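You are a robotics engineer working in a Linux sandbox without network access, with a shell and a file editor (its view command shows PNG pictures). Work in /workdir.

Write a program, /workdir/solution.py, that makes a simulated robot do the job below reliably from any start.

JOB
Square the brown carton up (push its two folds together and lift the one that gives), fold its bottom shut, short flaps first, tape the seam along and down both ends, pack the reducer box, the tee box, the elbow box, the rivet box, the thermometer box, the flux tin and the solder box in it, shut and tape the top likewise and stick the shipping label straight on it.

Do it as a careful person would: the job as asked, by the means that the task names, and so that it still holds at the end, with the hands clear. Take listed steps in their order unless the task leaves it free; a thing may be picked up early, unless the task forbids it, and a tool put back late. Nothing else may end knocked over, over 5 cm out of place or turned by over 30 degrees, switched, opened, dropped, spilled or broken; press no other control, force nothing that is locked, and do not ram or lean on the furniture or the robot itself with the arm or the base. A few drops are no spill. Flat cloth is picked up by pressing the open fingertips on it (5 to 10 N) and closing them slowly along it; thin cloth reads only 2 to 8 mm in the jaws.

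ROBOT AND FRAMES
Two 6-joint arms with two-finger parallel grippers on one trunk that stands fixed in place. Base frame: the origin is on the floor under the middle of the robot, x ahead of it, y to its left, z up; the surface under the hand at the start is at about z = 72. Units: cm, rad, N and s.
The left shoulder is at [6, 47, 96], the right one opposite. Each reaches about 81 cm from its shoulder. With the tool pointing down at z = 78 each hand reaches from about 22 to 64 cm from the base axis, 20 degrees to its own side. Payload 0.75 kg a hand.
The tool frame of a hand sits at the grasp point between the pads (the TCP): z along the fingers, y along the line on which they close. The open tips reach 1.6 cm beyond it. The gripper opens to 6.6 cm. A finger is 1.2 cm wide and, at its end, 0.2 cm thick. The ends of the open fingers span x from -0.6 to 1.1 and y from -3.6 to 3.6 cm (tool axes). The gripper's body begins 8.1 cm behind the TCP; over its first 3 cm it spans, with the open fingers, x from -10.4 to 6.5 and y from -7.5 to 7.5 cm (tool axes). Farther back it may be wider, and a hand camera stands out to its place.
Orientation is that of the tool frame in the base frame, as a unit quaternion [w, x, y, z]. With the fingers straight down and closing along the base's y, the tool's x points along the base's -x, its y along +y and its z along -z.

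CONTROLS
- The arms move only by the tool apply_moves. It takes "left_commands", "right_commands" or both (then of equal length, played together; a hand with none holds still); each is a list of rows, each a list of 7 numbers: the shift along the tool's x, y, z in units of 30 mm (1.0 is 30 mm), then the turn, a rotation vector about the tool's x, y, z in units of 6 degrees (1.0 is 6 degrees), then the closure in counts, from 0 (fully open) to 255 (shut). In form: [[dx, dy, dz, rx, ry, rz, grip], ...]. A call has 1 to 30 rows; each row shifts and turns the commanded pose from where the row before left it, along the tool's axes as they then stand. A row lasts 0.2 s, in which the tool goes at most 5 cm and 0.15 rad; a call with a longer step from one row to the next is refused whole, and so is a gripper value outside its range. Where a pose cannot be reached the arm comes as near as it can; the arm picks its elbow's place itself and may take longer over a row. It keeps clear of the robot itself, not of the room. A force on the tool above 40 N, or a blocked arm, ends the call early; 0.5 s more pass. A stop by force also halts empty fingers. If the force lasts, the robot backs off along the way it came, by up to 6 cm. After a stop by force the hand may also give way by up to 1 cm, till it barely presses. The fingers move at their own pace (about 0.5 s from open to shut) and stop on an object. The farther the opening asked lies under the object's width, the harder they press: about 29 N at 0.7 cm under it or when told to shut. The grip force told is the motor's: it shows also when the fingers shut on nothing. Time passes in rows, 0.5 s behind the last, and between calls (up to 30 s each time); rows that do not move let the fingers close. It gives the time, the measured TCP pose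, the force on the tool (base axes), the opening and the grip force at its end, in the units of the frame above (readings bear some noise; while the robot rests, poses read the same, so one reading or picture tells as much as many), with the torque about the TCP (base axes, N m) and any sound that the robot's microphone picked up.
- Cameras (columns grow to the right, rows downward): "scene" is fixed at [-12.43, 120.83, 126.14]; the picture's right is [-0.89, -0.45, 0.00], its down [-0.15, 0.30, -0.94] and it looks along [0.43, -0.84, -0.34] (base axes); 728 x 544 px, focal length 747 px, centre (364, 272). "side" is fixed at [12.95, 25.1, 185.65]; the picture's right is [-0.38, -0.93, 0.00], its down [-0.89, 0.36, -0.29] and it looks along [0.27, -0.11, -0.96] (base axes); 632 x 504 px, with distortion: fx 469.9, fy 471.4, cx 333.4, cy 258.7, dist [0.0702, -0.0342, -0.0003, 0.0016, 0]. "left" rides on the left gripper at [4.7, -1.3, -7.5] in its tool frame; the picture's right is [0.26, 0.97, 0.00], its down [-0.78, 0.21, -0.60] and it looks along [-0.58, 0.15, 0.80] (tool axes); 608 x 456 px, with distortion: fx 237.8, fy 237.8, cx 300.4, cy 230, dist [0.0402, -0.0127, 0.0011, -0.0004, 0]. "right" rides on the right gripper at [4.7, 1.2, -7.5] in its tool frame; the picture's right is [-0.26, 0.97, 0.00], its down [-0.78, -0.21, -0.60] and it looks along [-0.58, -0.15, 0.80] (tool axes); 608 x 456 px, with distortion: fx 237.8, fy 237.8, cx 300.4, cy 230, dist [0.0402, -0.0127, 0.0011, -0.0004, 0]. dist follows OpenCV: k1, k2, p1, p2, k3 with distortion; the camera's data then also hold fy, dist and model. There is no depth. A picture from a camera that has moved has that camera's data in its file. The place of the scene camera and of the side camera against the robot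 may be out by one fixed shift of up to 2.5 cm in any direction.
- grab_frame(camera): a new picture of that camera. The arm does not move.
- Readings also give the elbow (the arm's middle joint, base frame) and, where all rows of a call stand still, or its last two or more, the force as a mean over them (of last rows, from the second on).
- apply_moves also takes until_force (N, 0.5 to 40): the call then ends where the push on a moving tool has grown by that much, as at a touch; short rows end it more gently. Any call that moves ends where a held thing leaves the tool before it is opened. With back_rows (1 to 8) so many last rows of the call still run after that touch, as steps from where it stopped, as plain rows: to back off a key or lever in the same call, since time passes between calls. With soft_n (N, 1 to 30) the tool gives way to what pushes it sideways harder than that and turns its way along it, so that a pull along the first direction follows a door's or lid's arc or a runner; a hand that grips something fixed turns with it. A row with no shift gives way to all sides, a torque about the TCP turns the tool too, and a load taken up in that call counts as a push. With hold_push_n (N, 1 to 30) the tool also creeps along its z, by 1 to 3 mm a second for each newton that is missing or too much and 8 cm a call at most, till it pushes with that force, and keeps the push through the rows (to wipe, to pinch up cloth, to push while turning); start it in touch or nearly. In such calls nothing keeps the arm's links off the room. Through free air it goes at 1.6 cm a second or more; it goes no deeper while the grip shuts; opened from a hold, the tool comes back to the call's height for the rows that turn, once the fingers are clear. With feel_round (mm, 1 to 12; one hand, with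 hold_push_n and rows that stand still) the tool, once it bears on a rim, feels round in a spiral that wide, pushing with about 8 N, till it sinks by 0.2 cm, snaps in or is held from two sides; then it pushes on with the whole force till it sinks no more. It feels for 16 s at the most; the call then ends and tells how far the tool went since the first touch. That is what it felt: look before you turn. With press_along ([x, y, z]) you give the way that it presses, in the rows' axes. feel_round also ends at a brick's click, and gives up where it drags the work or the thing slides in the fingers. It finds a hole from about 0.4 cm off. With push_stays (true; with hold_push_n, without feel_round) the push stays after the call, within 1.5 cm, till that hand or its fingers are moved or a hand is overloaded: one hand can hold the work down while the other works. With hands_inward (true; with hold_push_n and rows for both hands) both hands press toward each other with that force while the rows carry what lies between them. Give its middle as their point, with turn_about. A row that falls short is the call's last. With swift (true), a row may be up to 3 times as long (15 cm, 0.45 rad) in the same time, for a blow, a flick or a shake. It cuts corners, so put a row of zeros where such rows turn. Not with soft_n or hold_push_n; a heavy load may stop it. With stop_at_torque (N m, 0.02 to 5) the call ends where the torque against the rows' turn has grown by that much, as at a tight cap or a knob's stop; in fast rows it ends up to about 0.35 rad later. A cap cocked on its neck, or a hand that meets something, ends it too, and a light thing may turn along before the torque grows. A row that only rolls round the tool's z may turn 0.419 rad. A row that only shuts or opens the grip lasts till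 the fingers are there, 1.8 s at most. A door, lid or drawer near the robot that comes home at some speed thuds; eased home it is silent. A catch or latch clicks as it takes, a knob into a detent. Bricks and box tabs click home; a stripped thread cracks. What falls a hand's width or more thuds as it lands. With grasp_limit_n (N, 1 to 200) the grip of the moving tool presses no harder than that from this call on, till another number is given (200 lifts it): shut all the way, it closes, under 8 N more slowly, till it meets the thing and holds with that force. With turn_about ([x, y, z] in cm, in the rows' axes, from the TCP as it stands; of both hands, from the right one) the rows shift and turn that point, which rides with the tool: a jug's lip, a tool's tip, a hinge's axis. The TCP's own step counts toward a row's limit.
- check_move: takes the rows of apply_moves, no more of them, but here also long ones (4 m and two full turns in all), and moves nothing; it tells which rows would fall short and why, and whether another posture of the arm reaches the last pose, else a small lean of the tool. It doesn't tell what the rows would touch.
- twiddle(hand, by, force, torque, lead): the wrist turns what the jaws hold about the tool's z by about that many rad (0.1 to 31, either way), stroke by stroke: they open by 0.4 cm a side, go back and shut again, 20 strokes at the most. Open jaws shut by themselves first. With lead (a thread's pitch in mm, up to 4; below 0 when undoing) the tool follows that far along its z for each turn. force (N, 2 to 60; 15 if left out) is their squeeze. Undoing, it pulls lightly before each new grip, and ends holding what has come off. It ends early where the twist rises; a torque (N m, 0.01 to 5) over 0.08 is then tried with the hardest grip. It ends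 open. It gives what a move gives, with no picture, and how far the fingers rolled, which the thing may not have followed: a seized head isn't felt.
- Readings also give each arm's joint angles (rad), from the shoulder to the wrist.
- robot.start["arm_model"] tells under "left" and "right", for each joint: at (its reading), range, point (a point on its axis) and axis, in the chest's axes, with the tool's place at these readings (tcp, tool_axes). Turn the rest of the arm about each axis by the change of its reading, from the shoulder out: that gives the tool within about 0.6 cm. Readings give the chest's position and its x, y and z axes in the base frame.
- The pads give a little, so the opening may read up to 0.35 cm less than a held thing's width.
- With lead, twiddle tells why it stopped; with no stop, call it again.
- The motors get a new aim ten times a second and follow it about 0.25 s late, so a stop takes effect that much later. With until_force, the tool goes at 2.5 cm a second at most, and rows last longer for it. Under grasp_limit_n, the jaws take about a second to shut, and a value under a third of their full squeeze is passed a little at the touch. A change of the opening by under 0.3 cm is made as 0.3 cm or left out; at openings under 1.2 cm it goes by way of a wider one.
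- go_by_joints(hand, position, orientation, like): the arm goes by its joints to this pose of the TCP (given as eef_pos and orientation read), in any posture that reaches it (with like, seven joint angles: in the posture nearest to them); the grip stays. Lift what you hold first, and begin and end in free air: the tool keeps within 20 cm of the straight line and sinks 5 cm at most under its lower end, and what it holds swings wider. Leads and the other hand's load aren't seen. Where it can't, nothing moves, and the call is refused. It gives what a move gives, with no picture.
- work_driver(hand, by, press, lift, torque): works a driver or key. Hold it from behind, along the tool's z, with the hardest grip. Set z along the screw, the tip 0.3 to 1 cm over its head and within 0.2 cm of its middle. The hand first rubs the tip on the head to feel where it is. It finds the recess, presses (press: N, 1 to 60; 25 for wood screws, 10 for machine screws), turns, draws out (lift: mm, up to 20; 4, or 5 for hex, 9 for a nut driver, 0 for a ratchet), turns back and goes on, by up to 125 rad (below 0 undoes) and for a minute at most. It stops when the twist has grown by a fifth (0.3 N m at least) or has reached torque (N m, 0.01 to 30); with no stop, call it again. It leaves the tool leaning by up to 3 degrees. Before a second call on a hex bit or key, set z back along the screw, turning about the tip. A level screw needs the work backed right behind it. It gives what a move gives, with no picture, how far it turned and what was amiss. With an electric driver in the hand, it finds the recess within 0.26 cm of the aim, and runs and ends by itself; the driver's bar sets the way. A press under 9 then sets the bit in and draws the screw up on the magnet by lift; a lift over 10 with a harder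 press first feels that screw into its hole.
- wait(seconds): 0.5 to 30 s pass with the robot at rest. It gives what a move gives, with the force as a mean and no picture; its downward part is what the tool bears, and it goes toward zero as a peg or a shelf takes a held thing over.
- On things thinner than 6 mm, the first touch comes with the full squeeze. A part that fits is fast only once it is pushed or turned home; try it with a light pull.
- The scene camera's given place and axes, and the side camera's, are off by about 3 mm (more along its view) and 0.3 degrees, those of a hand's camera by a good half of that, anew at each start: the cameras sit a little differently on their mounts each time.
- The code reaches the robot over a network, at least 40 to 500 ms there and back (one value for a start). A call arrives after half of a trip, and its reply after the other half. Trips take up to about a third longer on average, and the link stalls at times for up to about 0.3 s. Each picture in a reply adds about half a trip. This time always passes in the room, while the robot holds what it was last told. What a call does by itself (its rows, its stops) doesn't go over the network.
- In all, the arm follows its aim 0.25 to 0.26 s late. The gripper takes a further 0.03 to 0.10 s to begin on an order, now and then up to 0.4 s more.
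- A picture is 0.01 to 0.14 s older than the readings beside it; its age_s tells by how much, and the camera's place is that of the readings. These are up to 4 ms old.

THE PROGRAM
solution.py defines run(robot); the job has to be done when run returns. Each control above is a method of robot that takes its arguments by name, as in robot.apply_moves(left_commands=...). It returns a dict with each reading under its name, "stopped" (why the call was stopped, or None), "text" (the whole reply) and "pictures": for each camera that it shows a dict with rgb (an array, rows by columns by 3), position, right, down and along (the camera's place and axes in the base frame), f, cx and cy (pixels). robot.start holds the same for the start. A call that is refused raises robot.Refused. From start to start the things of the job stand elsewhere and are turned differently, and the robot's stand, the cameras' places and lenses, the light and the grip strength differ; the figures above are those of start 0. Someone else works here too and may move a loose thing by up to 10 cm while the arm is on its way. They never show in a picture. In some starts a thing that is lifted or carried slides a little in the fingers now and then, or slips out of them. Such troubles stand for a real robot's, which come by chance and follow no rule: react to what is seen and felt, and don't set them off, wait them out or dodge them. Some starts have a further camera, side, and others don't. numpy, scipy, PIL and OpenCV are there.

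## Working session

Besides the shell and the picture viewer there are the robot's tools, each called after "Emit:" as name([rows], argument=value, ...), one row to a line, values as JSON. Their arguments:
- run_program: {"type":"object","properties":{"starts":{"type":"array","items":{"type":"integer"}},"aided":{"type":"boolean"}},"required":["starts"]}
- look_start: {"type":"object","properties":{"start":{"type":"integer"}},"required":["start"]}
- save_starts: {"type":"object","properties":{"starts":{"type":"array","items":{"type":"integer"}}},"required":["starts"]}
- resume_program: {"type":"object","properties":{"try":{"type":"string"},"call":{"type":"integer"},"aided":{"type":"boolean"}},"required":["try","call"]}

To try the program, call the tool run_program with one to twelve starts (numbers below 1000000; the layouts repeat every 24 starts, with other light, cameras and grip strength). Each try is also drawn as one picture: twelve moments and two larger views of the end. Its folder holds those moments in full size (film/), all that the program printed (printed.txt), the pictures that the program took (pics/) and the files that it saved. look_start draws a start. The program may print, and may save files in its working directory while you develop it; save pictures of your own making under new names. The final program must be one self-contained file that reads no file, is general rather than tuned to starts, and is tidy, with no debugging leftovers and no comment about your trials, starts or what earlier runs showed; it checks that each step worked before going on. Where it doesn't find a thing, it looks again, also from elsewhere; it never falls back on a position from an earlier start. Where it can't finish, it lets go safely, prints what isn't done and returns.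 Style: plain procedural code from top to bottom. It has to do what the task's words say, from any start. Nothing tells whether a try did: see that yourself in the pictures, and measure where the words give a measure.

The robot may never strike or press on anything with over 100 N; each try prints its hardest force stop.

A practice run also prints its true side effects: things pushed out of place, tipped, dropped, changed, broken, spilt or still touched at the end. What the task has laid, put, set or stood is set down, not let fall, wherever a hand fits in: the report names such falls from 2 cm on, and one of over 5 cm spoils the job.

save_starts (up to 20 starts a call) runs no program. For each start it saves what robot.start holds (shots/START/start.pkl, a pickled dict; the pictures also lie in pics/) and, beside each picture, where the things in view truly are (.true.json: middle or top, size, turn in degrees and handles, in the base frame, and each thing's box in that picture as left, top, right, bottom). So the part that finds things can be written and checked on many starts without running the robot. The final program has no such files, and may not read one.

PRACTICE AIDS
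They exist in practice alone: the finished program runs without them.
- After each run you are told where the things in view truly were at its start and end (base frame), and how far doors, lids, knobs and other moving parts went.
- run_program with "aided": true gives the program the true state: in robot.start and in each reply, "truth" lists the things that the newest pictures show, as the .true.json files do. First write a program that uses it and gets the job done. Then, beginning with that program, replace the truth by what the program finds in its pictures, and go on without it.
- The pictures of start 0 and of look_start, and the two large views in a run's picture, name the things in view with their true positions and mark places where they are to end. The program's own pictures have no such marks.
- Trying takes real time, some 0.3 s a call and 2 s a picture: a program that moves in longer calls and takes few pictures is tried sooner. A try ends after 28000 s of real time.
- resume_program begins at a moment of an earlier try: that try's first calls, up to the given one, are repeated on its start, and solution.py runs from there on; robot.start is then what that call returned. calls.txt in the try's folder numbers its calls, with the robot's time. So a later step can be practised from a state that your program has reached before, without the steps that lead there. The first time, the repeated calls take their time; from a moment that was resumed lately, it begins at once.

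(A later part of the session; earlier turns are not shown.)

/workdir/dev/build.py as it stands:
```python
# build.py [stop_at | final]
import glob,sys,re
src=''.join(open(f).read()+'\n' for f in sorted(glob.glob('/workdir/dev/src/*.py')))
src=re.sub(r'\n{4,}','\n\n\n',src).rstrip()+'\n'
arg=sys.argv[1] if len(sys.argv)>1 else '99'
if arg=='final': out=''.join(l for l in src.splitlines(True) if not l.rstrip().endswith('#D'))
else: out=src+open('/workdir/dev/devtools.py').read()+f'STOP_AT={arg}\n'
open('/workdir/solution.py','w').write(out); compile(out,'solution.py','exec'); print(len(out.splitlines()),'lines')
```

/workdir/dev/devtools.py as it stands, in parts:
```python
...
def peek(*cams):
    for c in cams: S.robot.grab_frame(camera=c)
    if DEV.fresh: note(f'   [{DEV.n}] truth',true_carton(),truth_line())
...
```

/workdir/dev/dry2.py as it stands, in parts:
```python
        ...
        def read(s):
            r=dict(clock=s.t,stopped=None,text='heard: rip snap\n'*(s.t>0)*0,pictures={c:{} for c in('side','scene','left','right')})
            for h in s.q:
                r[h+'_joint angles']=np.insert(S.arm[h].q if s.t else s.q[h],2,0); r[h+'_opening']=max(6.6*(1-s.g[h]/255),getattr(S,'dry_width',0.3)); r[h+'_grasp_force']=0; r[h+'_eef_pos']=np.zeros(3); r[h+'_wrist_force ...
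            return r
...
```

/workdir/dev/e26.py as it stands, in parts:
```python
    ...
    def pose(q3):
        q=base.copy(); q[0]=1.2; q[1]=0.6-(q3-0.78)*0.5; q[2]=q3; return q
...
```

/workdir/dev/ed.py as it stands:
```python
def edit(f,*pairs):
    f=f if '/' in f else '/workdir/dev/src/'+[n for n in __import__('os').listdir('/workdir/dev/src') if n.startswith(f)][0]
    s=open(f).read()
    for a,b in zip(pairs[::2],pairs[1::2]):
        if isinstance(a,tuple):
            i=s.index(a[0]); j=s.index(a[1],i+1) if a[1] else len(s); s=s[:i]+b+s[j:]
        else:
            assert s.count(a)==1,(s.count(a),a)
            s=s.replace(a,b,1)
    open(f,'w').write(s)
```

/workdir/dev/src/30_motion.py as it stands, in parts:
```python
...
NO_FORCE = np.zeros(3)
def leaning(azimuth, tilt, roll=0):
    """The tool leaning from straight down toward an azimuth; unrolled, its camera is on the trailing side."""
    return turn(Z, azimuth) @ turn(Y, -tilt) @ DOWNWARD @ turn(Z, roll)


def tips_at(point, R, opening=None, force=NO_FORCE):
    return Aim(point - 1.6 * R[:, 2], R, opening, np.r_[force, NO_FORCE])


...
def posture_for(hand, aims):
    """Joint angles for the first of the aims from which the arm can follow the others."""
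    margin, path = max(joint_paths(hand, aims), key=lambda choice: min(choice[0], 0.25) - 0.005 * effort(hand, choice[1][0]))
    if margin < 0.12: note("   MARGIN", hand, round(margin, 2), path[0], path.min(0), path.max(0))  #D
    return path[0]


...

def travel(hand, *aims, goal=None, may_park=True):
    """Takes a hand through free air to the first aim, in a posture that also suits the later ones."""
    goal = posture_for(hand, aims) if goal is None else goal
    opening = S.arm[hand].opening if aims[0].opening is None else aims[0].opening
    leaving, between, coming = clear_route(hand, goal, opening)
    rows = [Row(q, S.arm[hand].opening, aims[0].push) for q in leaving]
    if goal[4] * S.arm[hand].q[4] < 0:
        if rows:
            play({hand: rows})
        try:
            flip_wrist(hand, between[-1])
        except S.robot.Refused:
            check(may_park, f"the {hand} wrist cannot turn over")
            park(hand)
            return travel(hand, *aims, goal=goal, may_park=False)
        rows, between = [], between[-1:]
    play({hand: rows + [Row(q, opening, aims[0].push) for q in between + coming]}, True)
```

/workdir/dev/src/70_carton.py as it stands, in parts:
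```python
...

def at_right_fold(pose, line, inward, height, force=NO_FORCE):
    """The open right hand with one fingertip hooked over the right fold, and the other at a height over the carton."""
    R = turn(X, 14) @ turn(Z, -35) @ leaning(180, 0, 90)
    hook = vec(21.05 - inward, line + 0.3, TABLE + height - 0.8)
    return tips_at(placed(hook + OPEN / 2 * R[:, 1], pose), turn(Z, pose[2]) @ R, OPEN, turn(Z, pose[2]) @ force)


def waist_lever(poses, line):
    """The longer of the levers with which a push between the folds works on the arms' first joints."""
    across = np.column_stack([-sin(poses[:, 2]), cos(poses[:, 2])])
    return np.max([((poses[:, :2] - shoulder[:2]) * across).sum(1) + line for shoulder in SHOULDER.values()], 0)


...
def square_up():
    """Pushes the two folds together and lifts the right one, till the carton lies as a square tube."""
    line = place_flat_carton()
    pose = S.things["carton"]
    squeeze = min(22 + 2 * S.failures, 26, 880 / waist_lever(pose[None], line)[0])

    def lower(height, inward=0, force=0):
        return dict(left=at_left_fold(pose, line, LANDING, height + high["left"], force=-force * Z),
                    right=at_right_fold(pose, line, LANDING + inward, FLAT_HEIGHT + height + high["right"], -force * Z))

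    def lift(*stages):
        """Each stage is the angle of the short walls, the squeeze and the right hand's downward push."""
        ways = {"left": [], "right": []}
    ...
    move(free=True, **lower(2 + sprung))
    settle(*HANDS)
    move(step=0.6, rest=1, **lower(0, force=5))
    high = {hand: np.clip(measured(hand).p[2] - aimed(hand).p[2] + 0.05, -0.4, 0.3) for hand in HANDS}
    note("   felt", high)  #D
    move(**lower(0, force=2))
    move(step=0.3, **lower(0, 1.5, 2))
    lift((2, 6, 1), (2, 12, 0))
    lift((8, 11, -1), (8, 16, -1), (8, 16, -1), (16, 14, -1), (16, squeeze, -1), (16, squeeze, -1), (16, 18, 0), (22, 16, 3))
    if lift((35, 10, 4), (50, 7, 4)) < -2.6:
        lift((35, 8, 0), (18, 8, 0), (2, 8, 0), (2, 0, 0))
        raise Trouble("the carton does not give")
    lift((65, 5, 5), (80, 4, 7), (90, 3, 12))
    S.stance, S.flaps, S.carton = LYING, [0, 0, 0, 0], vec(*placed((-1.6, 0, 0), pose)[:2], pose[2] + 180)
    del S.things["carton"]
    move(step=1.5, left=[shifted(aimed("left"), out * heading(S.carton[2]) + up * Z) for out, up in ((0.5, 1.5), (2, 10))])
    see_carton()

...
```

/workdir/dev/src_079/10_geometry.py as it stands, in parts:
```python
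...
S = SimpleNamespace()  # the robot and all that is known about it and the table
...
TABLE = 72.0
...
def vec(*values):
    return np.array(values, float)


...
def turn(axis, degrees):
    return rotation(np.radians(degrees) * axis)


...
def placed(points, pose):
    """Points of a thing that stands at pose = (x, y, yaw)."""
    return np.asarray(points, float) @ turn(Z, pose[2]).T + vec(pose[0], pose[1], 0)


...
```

Emit:
run_program(starts=[34,28,54,58], aided=true)

```text
start 34: the program ran to its end; ended at 238 s after 175 calls; force stops 0; side effects: none; picture: runs/085_start34/film.png
truly, at the start (base frame, cm): brown carton middle [43.3, 18.3, 72.2], turned -86.0 degrees; reducer box middle [34.6, 58.2, 75.2], turned 38.0 degrees; brown carton inside top [38.8, 17.9, 80.8], turned -86.0 degrees; tee box middle [43.0, 64.2, 74.8], turned 33.0 degrees; elbow box middle [39.1, 51.8, 74.6], turned 37.0 degrees; rivet box middle [47.6, 57.9, 74.5], turned 40.0 degrees; thermometer box middle [43.6, 45.5, 74.7], turned 34.0 degrees; flux tin middle [52.1, 51.6, 74.6], turned 36.0 degrees; solder box middle [48.2, 39.2, 75.0], turned 39.0 degrees; shipping label middle [54.3, -33.8, 80.7], turned -94.0 degrees; brown carton back bottom flap middle [35.2, 0.6, 73.2], turned to 0.0 degrees (shut 90.0, open 0.0); brown carton front bottom flap middle [33.9, 17.6, 72.2], turned to 0.0 degrees (shut 90.0, open 0.0); brown carton back wall middle [44.6, 1.3, 73.2], turned to 178.0 degrees (shut 90.0, open 0.0); brown carton left bottom flap middle [34.0, 21.1, 72.9], turned to 0.0 degrees (shut 90.0, open 0.0); brown carton left wall middle [43.0, 21.8, 72.9], turned to 2.0 degrees (shut 90.0, open 0.0); order board middle [45.6, 51.7,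 72.6], turned 36.0 degrees
truly, at the end (base frame, cm): brown carton middle [43.1, 23.9, 72.2], turned -104.0 degrees; reducer box middle [34.7, 59.6, 75.2], turned 42.0 degrees; brown carton inside top [38.7, 25.0, 80.8], turned -104.0 degrees; tee box middle [42.7, 66.2, 74.8], turned 37.0 degrees; elbow box middle [39.8, 53.6, 74.6], turned 41.0 degrees; rivet box middle [47.7, 60.2, 74.5], turned 44.0 degrees; thermometer box middle [44.7, 47.7, 74.7], turned 38.0 degrees; flux tin middle [52.6, 54.2, 74.6], turned 40.0 degrees; solder box middle [49.7, 41.7, 75.0], turned 43.0 degrees; shipping label middle [54.3, -33.8, 80.7], turned -94.0 degrees; brown carton right bottom flap middle [29.3, 6.2, 72.5], turned to 0.2 degrees (shut 90.0, open 0.0); brown carton left bottom flap middle [35.2, 29.5, 72.9], turned to 0.0 degrees (shut 90.0, open 0.0); brown carton left wall middle [43.9, 27.3, 72.9], turned to 2.0 degrees (shut 90.0, open 0.0); brown carton back wall middle [38.9, 7.5, 73.2], turned to 178.0 degrees (shut 90.0, open 0.0); brown carton back bottom flap middle [29.8, 9.7, 73.2], turned to 0.0 degrees (shut 90.0, open 0.0); brown carton front bottom flap middle [34.0, 26.2, 72.2], turned to 0.1 degrees (shut 90.0, open 0.0)
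truly, parts that move: brown carton back bottom flap turns from 90 (shut) to 0 (open) degrees: 0 at the start, 0 to 0 on the way, 0 at the end; brown carton front bottom flap turns from 90 (shut) to 0 (open) degrees: 0 at the start, 0 to 0.1 on the way, 0.1 at the end; brown carton back wall turns from 90 (shut) to 0 (open) degrees: 178 at the start, 170 to 178 on the way, 178 at the end; brown carton left bottom flap turns from 90 (shut) to 0 (open) degrees: 0 at the start, 0 to 0 on the way, 0 at the end; brown carton left wall turns from 90 (shut) to 0 (open) degrees: 2 at the start, 2 to 10 on the way, 2 at the end; brown carton left top flap turns from 90 (shut) to 0 (open) degrees: 0 at the start, 0 to 0 on the way, 0 at the end; brown carton front top flap turns from 90 (shut) to 0 (open) degrees: 0 at the start, 0 to 0 on the way, 0 at the end; brown carton right bottom flap turns from 90 (shut) to 0 (open) degrees: -0 at the start, -0 to 0.2 on the way, 0.2 at the end
The carton is packed, taped and labelled.

start 28: the program ran to its end; ended at 422 s after 323 calls; force stops 1, the hardest at 45 N; side effects: none; picture: runs/085_start28/film.png
truly, at the start (base frame, cm): brown carton middle [46.3, 18.2, 72.2], turned -100.0 degrees; reducer box middle [65.5, 49.0, 75.2], turned -103.0 degrees; brown carton inside top [41.9, 19.0, 80.8], turned -100.0 degrees; tee box middle [62.7, 39.0, 74.8], turned -108.0 degrees; elbow box middle [57.9, 51.1, 74.6], turned -104.0 degrees; rivet box middle [55.2, 41.1, 74.5], turned -101.0 degrees; thermometer box middle [50.4, 53.1, 74.7], turned -107.0 degrees; flux tin middle [47.7, 43.1, 74.6], turned -105.0 degrees; solder box middle [42.9, 55.2, 75.0], turned -102.0 degrees; shipping label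 middle [64.9, -33.1, 80.7], turned -91.0 degrees; brown carton back bottom flap middle [34.0, 3.1, 73.2], turned to 0.0 degrees (shut 90.0, open 0.0); brown carton right bottom flap middle [33.8, -0.4, 72.5], turned to -0.0 degrees (shut 90.0, open 0.0); brown carton back wall middle [43.3, 1.5, 73.2], turned to 178.0 degrees (shut 90.0, open 0.0); brown carton front bottom flap middle [37.0, 19.9, 72.2], turned to 0.0 degrees (shut 90.0, open 0.0); brown carton left bottom flap middle [38.0, 23.3, 72.9], turned to 0.0 degrees (shut 90.0, open 0.0); brown carton back top flap middle [52.5, -0.2, 73.2], turned to 0.0 degrees (shut 90.0, open 0.0)
truly, at the end (base frame, cm): brown carton middle [44.9, 23.6, 72.2], turned -103.0 degrees; reducer box middle [65.5, 49.0, 75.2], turned -103.0 degrees; brown carton inside top [40.5, 24.5, 80.8], turned -103.0 degrees; tee box middle [62.7, 39.0, 74.8], turned -108.0 degrees; elbow box middle [57.9, 51.1, 74.6], turned -104.0 degrees; rivet box middle [55.2, 41.1, 74.5], turned -101.0 degrees; thermometer box middle [50.4, 53.2, 74.7], turned -107.0 degrees; flux tin middle [49.6, 43.0, 74.6], turned -101.0 degrees; solder box middle [42.9, 55.2, 75.0], turned -102.0 degrees; shipping label middle [64.9, -33.1, 80.7], turned -91.0 degrees; brown carton left bottom flap middle [36.9, 28.9, 72.9], turned to -0.0 degrees (shut 90.0, open 0.0); brown carton left wall middle [45.7, 27.0, 72.9], turned to 2.0 degrees (shut 90.0, open 0.0); brown carton right bottom flap middle [31.7, 5.5, 72.5], turned to 0.1 degrees (shut 90.0, open 0.0); brown carton back wall middle [41.2, 7.0, 73.2], turned to 178.0 degrees (shut 90.0, open 0.0); order board middle [52.8, 47.1, 72.6], turned -105.0 degrees; brown carton back bottom flap middle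 [32.1, 9.0, 73.1], turned to 0.1 degrees (shut 90.0, open 0.0)
truly, parts that move: brown carton back bottom flap turns from 90 (shut) to 0 (open) degrees: 0 at the start, 0 to 0.1 on the way, 0.1 at the end; brown carton right bottom flap turns from 90 (shut) to 0 (open) degrees: -0 at the start, -0 to 0.1 on the way, 0.1 at the end; brown carton back wall turns from 90 (shut) to 0 (open) degrees: 178 at the start, 169.9 to 178 on the way, 178 at the end; brown carton front bottom flap turns from 90 (shut) to 0 (open) degrees: 0 at the start, 0 to 0.3 on the way, 0.2 at the end; brown carton left bottom flap turns from 90 (shut) to 0 (open) degrees: 0 at the start, -0.1 to 0 on the way, -0 at the end; brown carton back top flap turns from 90 (shut) to 0 (open) degrees: 0 at the start, 0 to 0 on the way, 0 at the end; brown carton left wall turns from 90 (shut) to 0 (open) degrees: 2 at the start, 2 to 10.1 on the way, 2 at the end; brown carton left top flap turns from 90 (shut) to 0 (open) degrees: 0 at the start, -0.1 to 0 on the way, -0.1 at the end
Trying to square the carton up: stopped in row 6 (left hand): the force on the tool passed its limit at 45 N (the readings are from after the stop); the commanded pose is now the measured one
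The carton is packed, taped and labelled.

start 54: the program ran to its end; ended at 787 s after 507 calls; force stops 4, the hardest at 44 N; side effects: none; picture: runs/085_start54/film.png
truly, at the start (base frame, cm): brown carton middle [36.8, 12.4, 72.2], turned -85.0 degrees; reducer box middle [50.2, 42.9, 75.2], turned -149.0 degrees; brown carton inside top [32.3, 12.0, 80.8], turned -85.0 degrees; tee box middle [41.1, 37.9, 74.8], turned -154.0 degrees; elbow box middle [46.5, 49.7, 74.6], turned -150.0 degrees; rivet box middle [37.4, 44.7, 74.5], turned -147.0 degrees; thermometer box middle [42.7, 56.5, 74.7], turned -153.0 degrees; flux tin middle [33.6, 51.5, 74.6], turned -151.0 degrees; solder box middle [39.0, 63.4, 75.0], turned -148.0 degrees; shipping label middle [54.6, -35.8, 80.7], turned -77.0 degrees; order board middle [40.0, 50.6, 72.6], turned -151.0 degrees; brown carton back bottom flap middle [28.9, -5.3, 73.2], turned to 0.0 degrees (shut 90.0, open 0.0); brown carton back wall middle [38.3, -4.5, 73.2], turned to 178.0 degrees (shut 90.0, open 0.0); brown carton front bottom flap middle [27.4, 11.6, 72.2], turned to 0.0 degrees (shut 90.0, open 0.0); brown carton left bottom flap middle [27.5, 15.1, 72.9], turned to 0.0 degrees (shut 90.0, open 0.0); brown carton left wall middle [36.5, 15.9, 72.9], turned to 2.0 degrees (shut 90.0, open 0.0)
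truly, at the end (base frame, cm): brown carton middle [40.8, 23.0, 72.2], turned -96.0 degrees; reducer box middle [51.8, 47.3, 75.2], turned -142.0 degrees; brown carton inside top [36.4, 23.5, 80.8], turned -96.0 degrees; tee box middle [46.8, 42.2, 74.8], turned -142.0 degrees; elbow box middle [46.7, 53.3, 74.6], turned -152.0 degrees; rivet box middle [37.5, 48.5, 74.5], turned -149.0 degrees; thermometer box middle [43.1, 60.1, 74.7], turned -155.0 degrees; flux tin middle [33.9, 55.3, 74.6], turned -152.0 degrees; solder box middle [39.5, 67.0, 75.0], turned -150.0 degrees; shipping label middle [54.6, -35.8, 80.7], turned -77.0 degrees; brown carton left bottom flap middle [32.3, 27.5, 72.8], turned to 0.2 degrees (shut 90.0, open 0.0); order board middle [40.3, 54.4, 72.6], turned -153.0 degrees; brown carton front bottom flap middle [31.5, 24.1, 72.2], turned to 0.1 degrees (shut 90.0, open 0.0); brown carton left wall middle [41.2, 26.5, 72.9], turned to 2.0 degrees (shut 90.0, open 0.0); tape board middle [46.2, -30.5, 72.6], turned -77.0 degrees; red tape gun middle [44.1, -22.0, 76.1], turned 13.0 degrees
truly, parts that move: brown carton back bottom flap turns from 90 (shut) to 0 (open) degrees: 0 at the start, 0 to 0.4 on the way, 0.4 at the end; brown carton back wall turns from 90 (shut) to 0 (open) degrees: 178 at the start, 171.2 to 178 on the way, 178 at the end; brown carton front bottom flap turns from 90 (shut) to 0 (open) degrees: 0 at the start, 0 to 0.3 on the way, 0.1 at the end; brown carton left bottom flap turns from 90 (shut) to 0 (open) degrees: 0 at the start, -0.1 to 0.2 on the way, 0.2 at the end; brown carton left wall turns from 90 (shut) to 0 (open) degrees: 2 at the start, 2 to 8.8 on the way, 2 at the end; brown carton left top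 flap turns from 90 (shut) to 0 (open) degrees: 0 at the start, -0.2 to 0 on the way, -0.2 at the end; brown carton front top flap turns from 90 (shut) to 0 (open) degrees: 0 at the start, 0 to 0.5 on the way, 0.5 at the end; brown carton right bottom flap turns from 90 (shut) to 0 (open) degrees: -0 at the start, -0 to 0.1 on the way, -0 at the end
Trying to square the carton up: stopped in row 6 (left hand): the force on the tool passed its limit at 42 N (the readings are from after the stop); the commanded pose is now the measured one
Trying to square the carton up: stopped in row 6 (left hand): the force on the tool passed its limit at 41 N (the readings are from after the stop); the commanded pose is now the measured one
Trying to square the carton up: stopped in row 6 (left hand): the force on the tool passed its limit at 40 N (the readings are from after the stop); the commanded pose is now the measured one
Trying to square the carton up: stopped in row 6 (left hand): the force on the tool passed its limit at 44 N (the readings are from after the stop); the commanded pose is now the measured one
Not done: square the carton up; stand it on its top; fold the short bottom flaps and the far one; fold the near bottom flap; tape the bottom seam; turn the carton over; spread the top flaps; pack the reducer box; pack the tee box; pack the elbow box; pack the rivet box; pack the thermometer box; pack the flux tin; pack the solder box; fold the short top flaps and the far one; fold the near top flap; tape the top seam; stick the label on

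start 58: the program ran to its end; ended at 251 s after 173 calls; force stops 0; side effects: none; picture: runs/085_start58/film.png
truly, at the start (base frame, cm): brown carton middle [43.3, 18.3, 72.2], turned -86.0 degrees; reducer box middle [34.5, 58.2, 75.2], turned 38.0 degrees; brown carton inside top [38.8, 17.9, 80.8], turned -86.0 degrees; tee box middle [43.0, 64.3, 74.8], turned 33.0 degrees; elbow box middle [39.1, 51.9, 74.6], turned 37.0 degrees; rivet box middle [47.5, 57.9, 74.5], turned 40.0 degrees; thermometer box middle [43.6, 45.5, 74.7], turned 34.0 degrees; flux tin middle [52.1, 51.6, 74.6], turned 36.0 degrees; solder box middle [48.2, 39.2, 75.0], turned 39.0 degrees; shipping label middle [54.3, -33.7, 80.7], turned -94.0 degrees; brown carton back bottom flap middle [35.2, 0.6, 73.2], turned to 0.0 degrees (shut 90.0, open 0.0); brown carton front bottom flap middle [33.9, 17.6, 72.2], turned to 0.0 degrees (shut 90.0, open 0.0); brown carton back wall middle [44.6, 1.3, 73.2], turned to 178.0 degrees (shut 90.0, open 0.0); brown carton left bottom flap middle [34.0, 21.1, 72.9], turned to 0.0 degrees (shut 90.0, open 0.0); order board middle [45.6, 51.7, 72.6], turned 36.0 degrees; brown carton left wall middle [43.0, 21.8, 72.9], turned to 2.0 degrees (shut 90.0, open 0.0)
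truly, at the end (base frame, cm): brown carton middle [44.5, 25.4, 72.2], turned -105.0 degrees; reducer box middle [34.8, 60.1, 75.2], turned 46.0 degrees; brown carton inside top [40.2, 26.6, 80.8], turned -105.0 degrees; tee box middle [42.2, 67.3, 74.8], turned 41.0 degrees; elbow box middle [40.2, 54.5, 74.6], turned 45.0 degrees; rivet box middle [47.6, 61.7, 74.5], turned 48.0 degrees; thermometer box middle [45.6, 48.9, 74.7], turned 42.0 degrees; flux tin middle [53.0, 55.9, 74.6], turned 43.0 degrees; solder box middle [51.1, 43.2, 75.0], turned 47.0 degrees; shipping label middle [54.3, -33.7, 80.7], turned -94.0 degrees; brown carton right bottom flap middle [30.4, 8.0, 72.5], turned to 0.1 degrees (shut 90.0, open 0.0); brown carton left bottom flap middle [36.8, 31.2, 72.9], turned to 0.0 degrees (shut 90.0, open 0.0); brown carton left wall middle [45.4, 28.8, 72.9], turned to 2.0 degrees (shut 90.0, open 0.0); brown carton back wall middle [40.0, 9.0, 73.2], turned to 178.0 degrees (shut 90.0, open 0.0); brown carton back bottom flap middle [31.0, 11.5, 73.2], turned to 0.0 degrees (shut 90.0, open 0.0); brown carton front bottom flap middle [35.5, 27.9, 72.2], turned to 0.1 degrees (shut 90.0, open 0.0)
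truly, parts that move: brown carton back bottom flap turns from 90 (shut) to 0 (open) degrees: 0 at the start, 0 to 0 on the way, 0 at the end; brown carton front bottom flap turns from 90 (shut) to 0 (open) degrees: 0 at the start, 0 to 0.1 on the way, 0.1 at the end; brown carton back wall turns from 90 (shut) to 0 (open) degrees: 178 at the start, 168.6 to 178 on the way, 178 at the end; brown carton left bottom flap turns from 90 (shut) to 0 (open) degrees: 0 at the start, 0 to 0 on the way, 0 at the end; brown carton left wall turns from 90 (shut) to 0 (open) degrees: 2 at the start, 2 to 11.4 on the way, 2 at the end; brown carton left top flap turns from 90 (shut) to 0 (open) degrees: 0 at the start, 0 to 0 on the way, 0 at the end; brown carton front top flap turns from 90 (shut) to 0 (open) degrees: 0 at the start, 0 to 0 on the way, 0 at the end; brown carton right bottom flap turns from 90 (shut) to 0 (open) degrees: -0 at the start, -0 to 0.1 on the way, 0.1 at the end
The carton is packed, taped and labelled.
```

```bash
cd /workdir; for s in 34 28 54 58; do echo == $s; grep -h -E "RESULT|TROUBLE" runs/085_start$s/log.txt | cut -c1-150; done
```

```text
== 34
RESULT {} [2.0, 2.0, 2.0, 5.7] 22 -20 [0.0, -0.07]
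RESULT {'tilt': 32} [2.0, 2.0, 2.0, 7.3] 20 -19 [-0.02, -0.12]
RESULT {'tilt': 36} [2.0, 2.0, 5.8] 16 -19 [-0.03, -0.14]
RESULT {'tilt': 32, 'roll': 35} [2.0, 2.0, 7.7] 17 -11 [-0.03, -0.12]
RESULT {'tilt': 36, 'roll': 55} [2.0, 2.0, 2.0, 7.6] 22 -15 [-0.03, -0.05]
RESULT {'under': 6} [2.0, 2.0, 10.0] 18 -13 [-0.05, -0.15]
RESULT {'under': -3} [2.0, 2.0, 2.0, 5.8] 22 -15 [-0.1, 0.19]
RESULT {'under': 6, 'rdz': 0.35} [2.0, 2.0, 2.0, 2.0] 20 -18 [-0.1, -0.11]
RESULT {'rdz': 0.3} [2.0, 2.0, 2.0, 6.6] 20 -20 [-0.07, -0.15]
RESULT {'tilt': 24} [2.0, 2.0, 2.0, 4.2] 22 -14 [-0.04, -0.12]
RESULT {} [2.0, 2.0, 2.0, 4.6] 21 -19 [-0.11, -0.04]
== 28
RESULT {} [2.0, 2.0, 2.0, 5.4] 23 -15 [-0.13, -0.27]
RESULT {'tilt': 32} [2.0, 2.0, 2.0, 2.0] 22 -17 [-0.13, -0.21]
RESULT {'tilt': 36} [2.0, 2.0, 2.0, 2.0] 23 -20 [-0.13, -0.4]
RESULT {'tilt': 32, 'roll': 35} [2.0, 8.6] 14 -12 [-0.2, -0.17]
RESULT {'tilt': 36, 'roll': 55} [2.0, 2.0, 2.0, 2.0] 22 -16 [-0.12, -0.16]
RESULT {'under': 6} [2.0, 2.0, 2.0, 2.0] 22 -15 [-0.17, -0.29]
RESULT {'under': -3} [2.0, 2.0, 4.7] 18 -14 [-0.18, -0.11]
RESULT {'under': 6, 'rdz': 0.35} [2.0, 2.0, 2.0, 2.0] 22 -18 [-0.06, -0.28]
RESULT {'rdz': 0.3} [2.0, 2.0, 2.0, 8.5] 22 -17 [-0.15, -0.4]
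RESULT {'tilt': 24} [2.0, 2.0, 2.0, 2.0] 10 -9 [0.01, -0.03]
TROUBLE square the carton up stopped in row 6 (left hand): the force on the tool passed its limit at 45 N (the readings are from after the stop); the 
RESULT {} [2.0, 2.0, 2.0, 2.0] 22 -17 [-0.05, -0.38]
RESULT {'tilt': 32} [2.0, 2.0, 2.0, 2.0] 22 -22 [-0.08, -0.25]
RESULT {'tilt': 36} [2.0, 2.0, 2.0, 2.0] 21 -15 [-0.1, -0.28]
RESULT {'tilt': 32, 'roll': 35} [2.0, 2.0, 2.0, 2.1] 22 -20 [-0.05, -0.12]
RESULT {'tilt': 36, 'roll': 55} [2.0, 2.0, 2.0, 2.0] 22 -19 [-0.13, 0.01]
RESULT {'under': 6} [2.0, 2.0, 2.0, 2.0] 21 -19 [-0.01, -0.4]
RESULT {'under': -3} [2.0, 2.0, 5.5] 18 -16 [-0.15, -0.12]
RESULT {'under': 6, 'rdz': 0.35} [2.0, 2.0, 2.0, 2.0] 21 -18 [-0.18, -0.35]
RESULT {'rdz': 0.3} [2.0, 10.1] 14 -10 [-0.16, -0.08]
RESULT {'tilt': 24} [2.0, 2.0, 2.0, 6.1] 22 -20 [-0.2, -0.12]
RESULT {} [2.0, 9.4] 14 -4 [-0.13, -0.09]
== 54
RESULT {} [2.0, 2.0, 2.0, 8.6] 23 -21 [0.09, -0.18]
RESULT {'tilt': 32} [2.0, 2.0, 2.0, 7.8] 21 -18 [0.13, -0.28]
RESULT {'tilt': 36} [2.0, 2.0, 2.0, 5.9] 22 -18 [0.14, -0.24]
RESULT {'tilt': 32, 'roll': 35} [2.0, 8.1] 16 -11 [0.09, -0.04]
RESULT {'tilt': 36, 'roll': 55} [5.5] 11 -7 [0.27, -0.27]
RESULT {'under': 6} [2.0, 2.0, 2.0, 2.0] 20 -22 [0.23, -0.28]
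RESULT {'under': -3} [3.4, 6.1] 14 -14 [0.3, -0.0]
RESULT {'under': 6, 'rdz': 0.35} [2.0, 2.0, 2.0] 5 -7 [0.3, -0.32]
TROUBLE square the carton up stopped in row 6 (left hand): the force on the tool passed its limit at 42 N (the readings are from after the stop); the 
RESULT {} [3.1, 8.8] 16 -10 [0.15, -0.11]
RESULT {'tilt': 32} [2.0, 2.0, 2.0, 5.0] 23 -22 [0.11, -0.22]
RESULT {'tilt': 36} [2.0, 2.0, 2.0, 8.6] 23 -22 [0.12, -0.3]
RESULT {'tilt': 32, 'roll': 35} [2.0, 2.0, 2.0, 4.2] 23 -20 [0.1, -0.14]
RESULT {'tilt': 36, 'roll': 55} [2.0, 2.0, 2.0, 6.4] 23 -16 [0.14, -0.26]
RESULT {'under': 6} [2.0, 2.0, 2.0, 2.0] 21 -22 [0.09, -0.18]
RESULT {'under': -3} [2.0, 2.0, 3.8, 4.8] 23 -17 [0.11, -0.0]
RESULT {'under': 6, 'rdz': 0.35} [2.0, 2.0, 2.0, 2.0] 6 -10 [0.22, -0.37]
TROUBLE square the carton up stopped in row 6 (left hand): the force on the tool passed its limit at 41 N (the readings are from after the stop); the 
RESULT {} [2.0, 2.0, 2.0, 8.3] 23 -21 [0.14, -0.24]
RESULT {'tilt': 32} [2.0, 2.0, 2.0, 2.0] 23 -22 [0.12, -0.23]
RESULT {'tilt': 36} [2.0, 2.0, 2.0, 4.5] 24 -18 [0.13, -0.08]
RESULT {'tilt': 32, 'roll': 35} [2.0, 2.0, 2.0, 6.8] 23 -25 [0.04, -0.24]
RESULT {'tilt': 36, 'roll': 55} [2.0, 2.0, 2.0, 6.8] 22 -19 [0.12, -0.21]
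RESULT {'under': 6} [2.0, 2.0, 2.0, 2.0] 21 -21 [0.08, -0.28]
RESULT {'under': -3} [4.2] 11 -11 [0.3, 0.05]
RESULT {'under': 6, 'rdz': 0.35} [2.0, 2.0, 2.0, 2.0] 7 -14 [0.3, -0.33]
TROUBLE square the carton up stopped in row 6 (left hand): the force on the tool passed its limit at 40 N (the readings are from after the stop); the 
RESULT {} [2.0, 2.0, 2.0, 8.0] 23 -17 [0.13, -0.25]
RESULT {'tilt': 32} [2.0, 2.0, 2.0, 8.2] 22 -20 [0.15, -0.27]
RESULT {'tilt': 36} [2.0, 2.0, 2.0, 5.4] 22 -22 [0.12, -0.29]
RESULT {'tilt': 32, 'roll': 35} [2.0, 2.0, 2.0, 8.2] 23 -23 [0.11, -0.2]
RESULT {'tilt': 36, 'roll': 55} [2.0, 2.0, 2.0, 2.0] 24 -26 [0.19, -0.09]
RESULT {'under': 6} [2.0, 2.0, 2.0, 2.0] 22 -17 [0.15, -0.28]
RESULT {'under': -3} [2.0, 2.0, 4.4] 19 -16 [0.08, -0.01]
RESULT {'under': 6, 'rdz': 0.35} [2.0, 2.0] 7 -2 [0.3, -0.13]
TROUBLE square the carton up stopped in row 6 (left hand): the force on the tool passed its limit at 44 N (the readings are from after the stop); the 
== 58
RESULT {} [2.0, 2.0, 2.0, 2.0] 23 -20 [-0.17, -0.08]
RESULT {'tilt': 32} [2.0, 2.0, 2.0, 2.0] 22 -19 [-0.16, -0.06]
RESULT {'tilt': 36} [2.0, 2.0, 2.0, 6.3] 22 -19 [-0.13, -0.01]
RESULT {'tilt': 32, 'roll': 35} [2.0, 2.0, 6.2] 19 -16 [-0.14, 0.01]
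RESULT {'tilt': 36, 'roll': 55} [2.0, 2.0, 7.0] 18 -16 [-0.14, -0.01]
RESULT {'under': 6} [2.0, 2.0, 2.0, 2.0] 21 -22 [-0.12, -0.09]
RESULT {'under': -3} [2.0, 2.0, 5.1] 18 -14 [-0.17, 0.28]
RESULT {'under': 6, 'rdz': 0.35} [2.0, 2.0, 11.4] 18 -15 [-0.17, -0.09]
RESULT {'rdz': 0.3} [2.0, 2.0, 2.0, 9.6] 21 -19 [-0.18, 0.01]
RESULT {'tilt': 24} [2.0, 2.0, 2.0, 3.5] 23 -15 [-0.05, -0.0]
RESULT {} [2.0, 2.0, 2.0, 5.4] 21 -20 [-0.24, 0.01]
```

```bash
cd /workdir/dev; cat > /tmp/e.py <<'EOF'
exec(open('ed.py').read())
edit('70',
('def at_right_fold(','    return tips_at(placed(hook'),
'''def at_right_fold(pose, line, inward, height, force=NO_FORCE):
    """The open right hand with one fingertip hooked over the right fold, and the other at a height over the carton.

    While the carton is nearly flat, the hook leans over the fold, since a push on its upper layer opens it best.
    """
    lean = np.interp(height, (7, 13), (3, 0))
    R = turn(Y, -lean) @ turn(X, 14) @ turn(Z, -35) @ leaning(180, 0, 90)
    hook = vec(21.05 - inward, line + 0.3, TABLE + height - 0.8 + 0.07 * lean)
''',
'squeeze = min(22 + 2 * S.failures, 26, 880 / waist_lever(pose[None], line)[0])', 'squeeze = min(24 + S.failures, 880 / waist_lever(pose[None], line)[0])',
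('    lift((8, 11, -1)','    if lift((35'),
'''    for angle in (9, 15):
        lift((angle, 10 + angle / 3, -1), (angle, squeeze, -1), (angle, squeeze, -1), (angle, 16, -1))
        peek("side")  #D
    lift((22, 16, 3))
''')
edit('30','def travel(hand, *aims, goal=None, may_park=True):','def travel(hand, *aims, may_park=True):',
'goal = posture_for(hand, aims) if goal is None else goal','goal = posture_for(hand, aims)','travel(hand, *aims, goal=goal, may_park=False)','travel(hand, *aims, may_park=False)')
EOF
python3 /tmp/e.py; cd ..; python3 dev/build.py 2
```

```text
2476 lines
```

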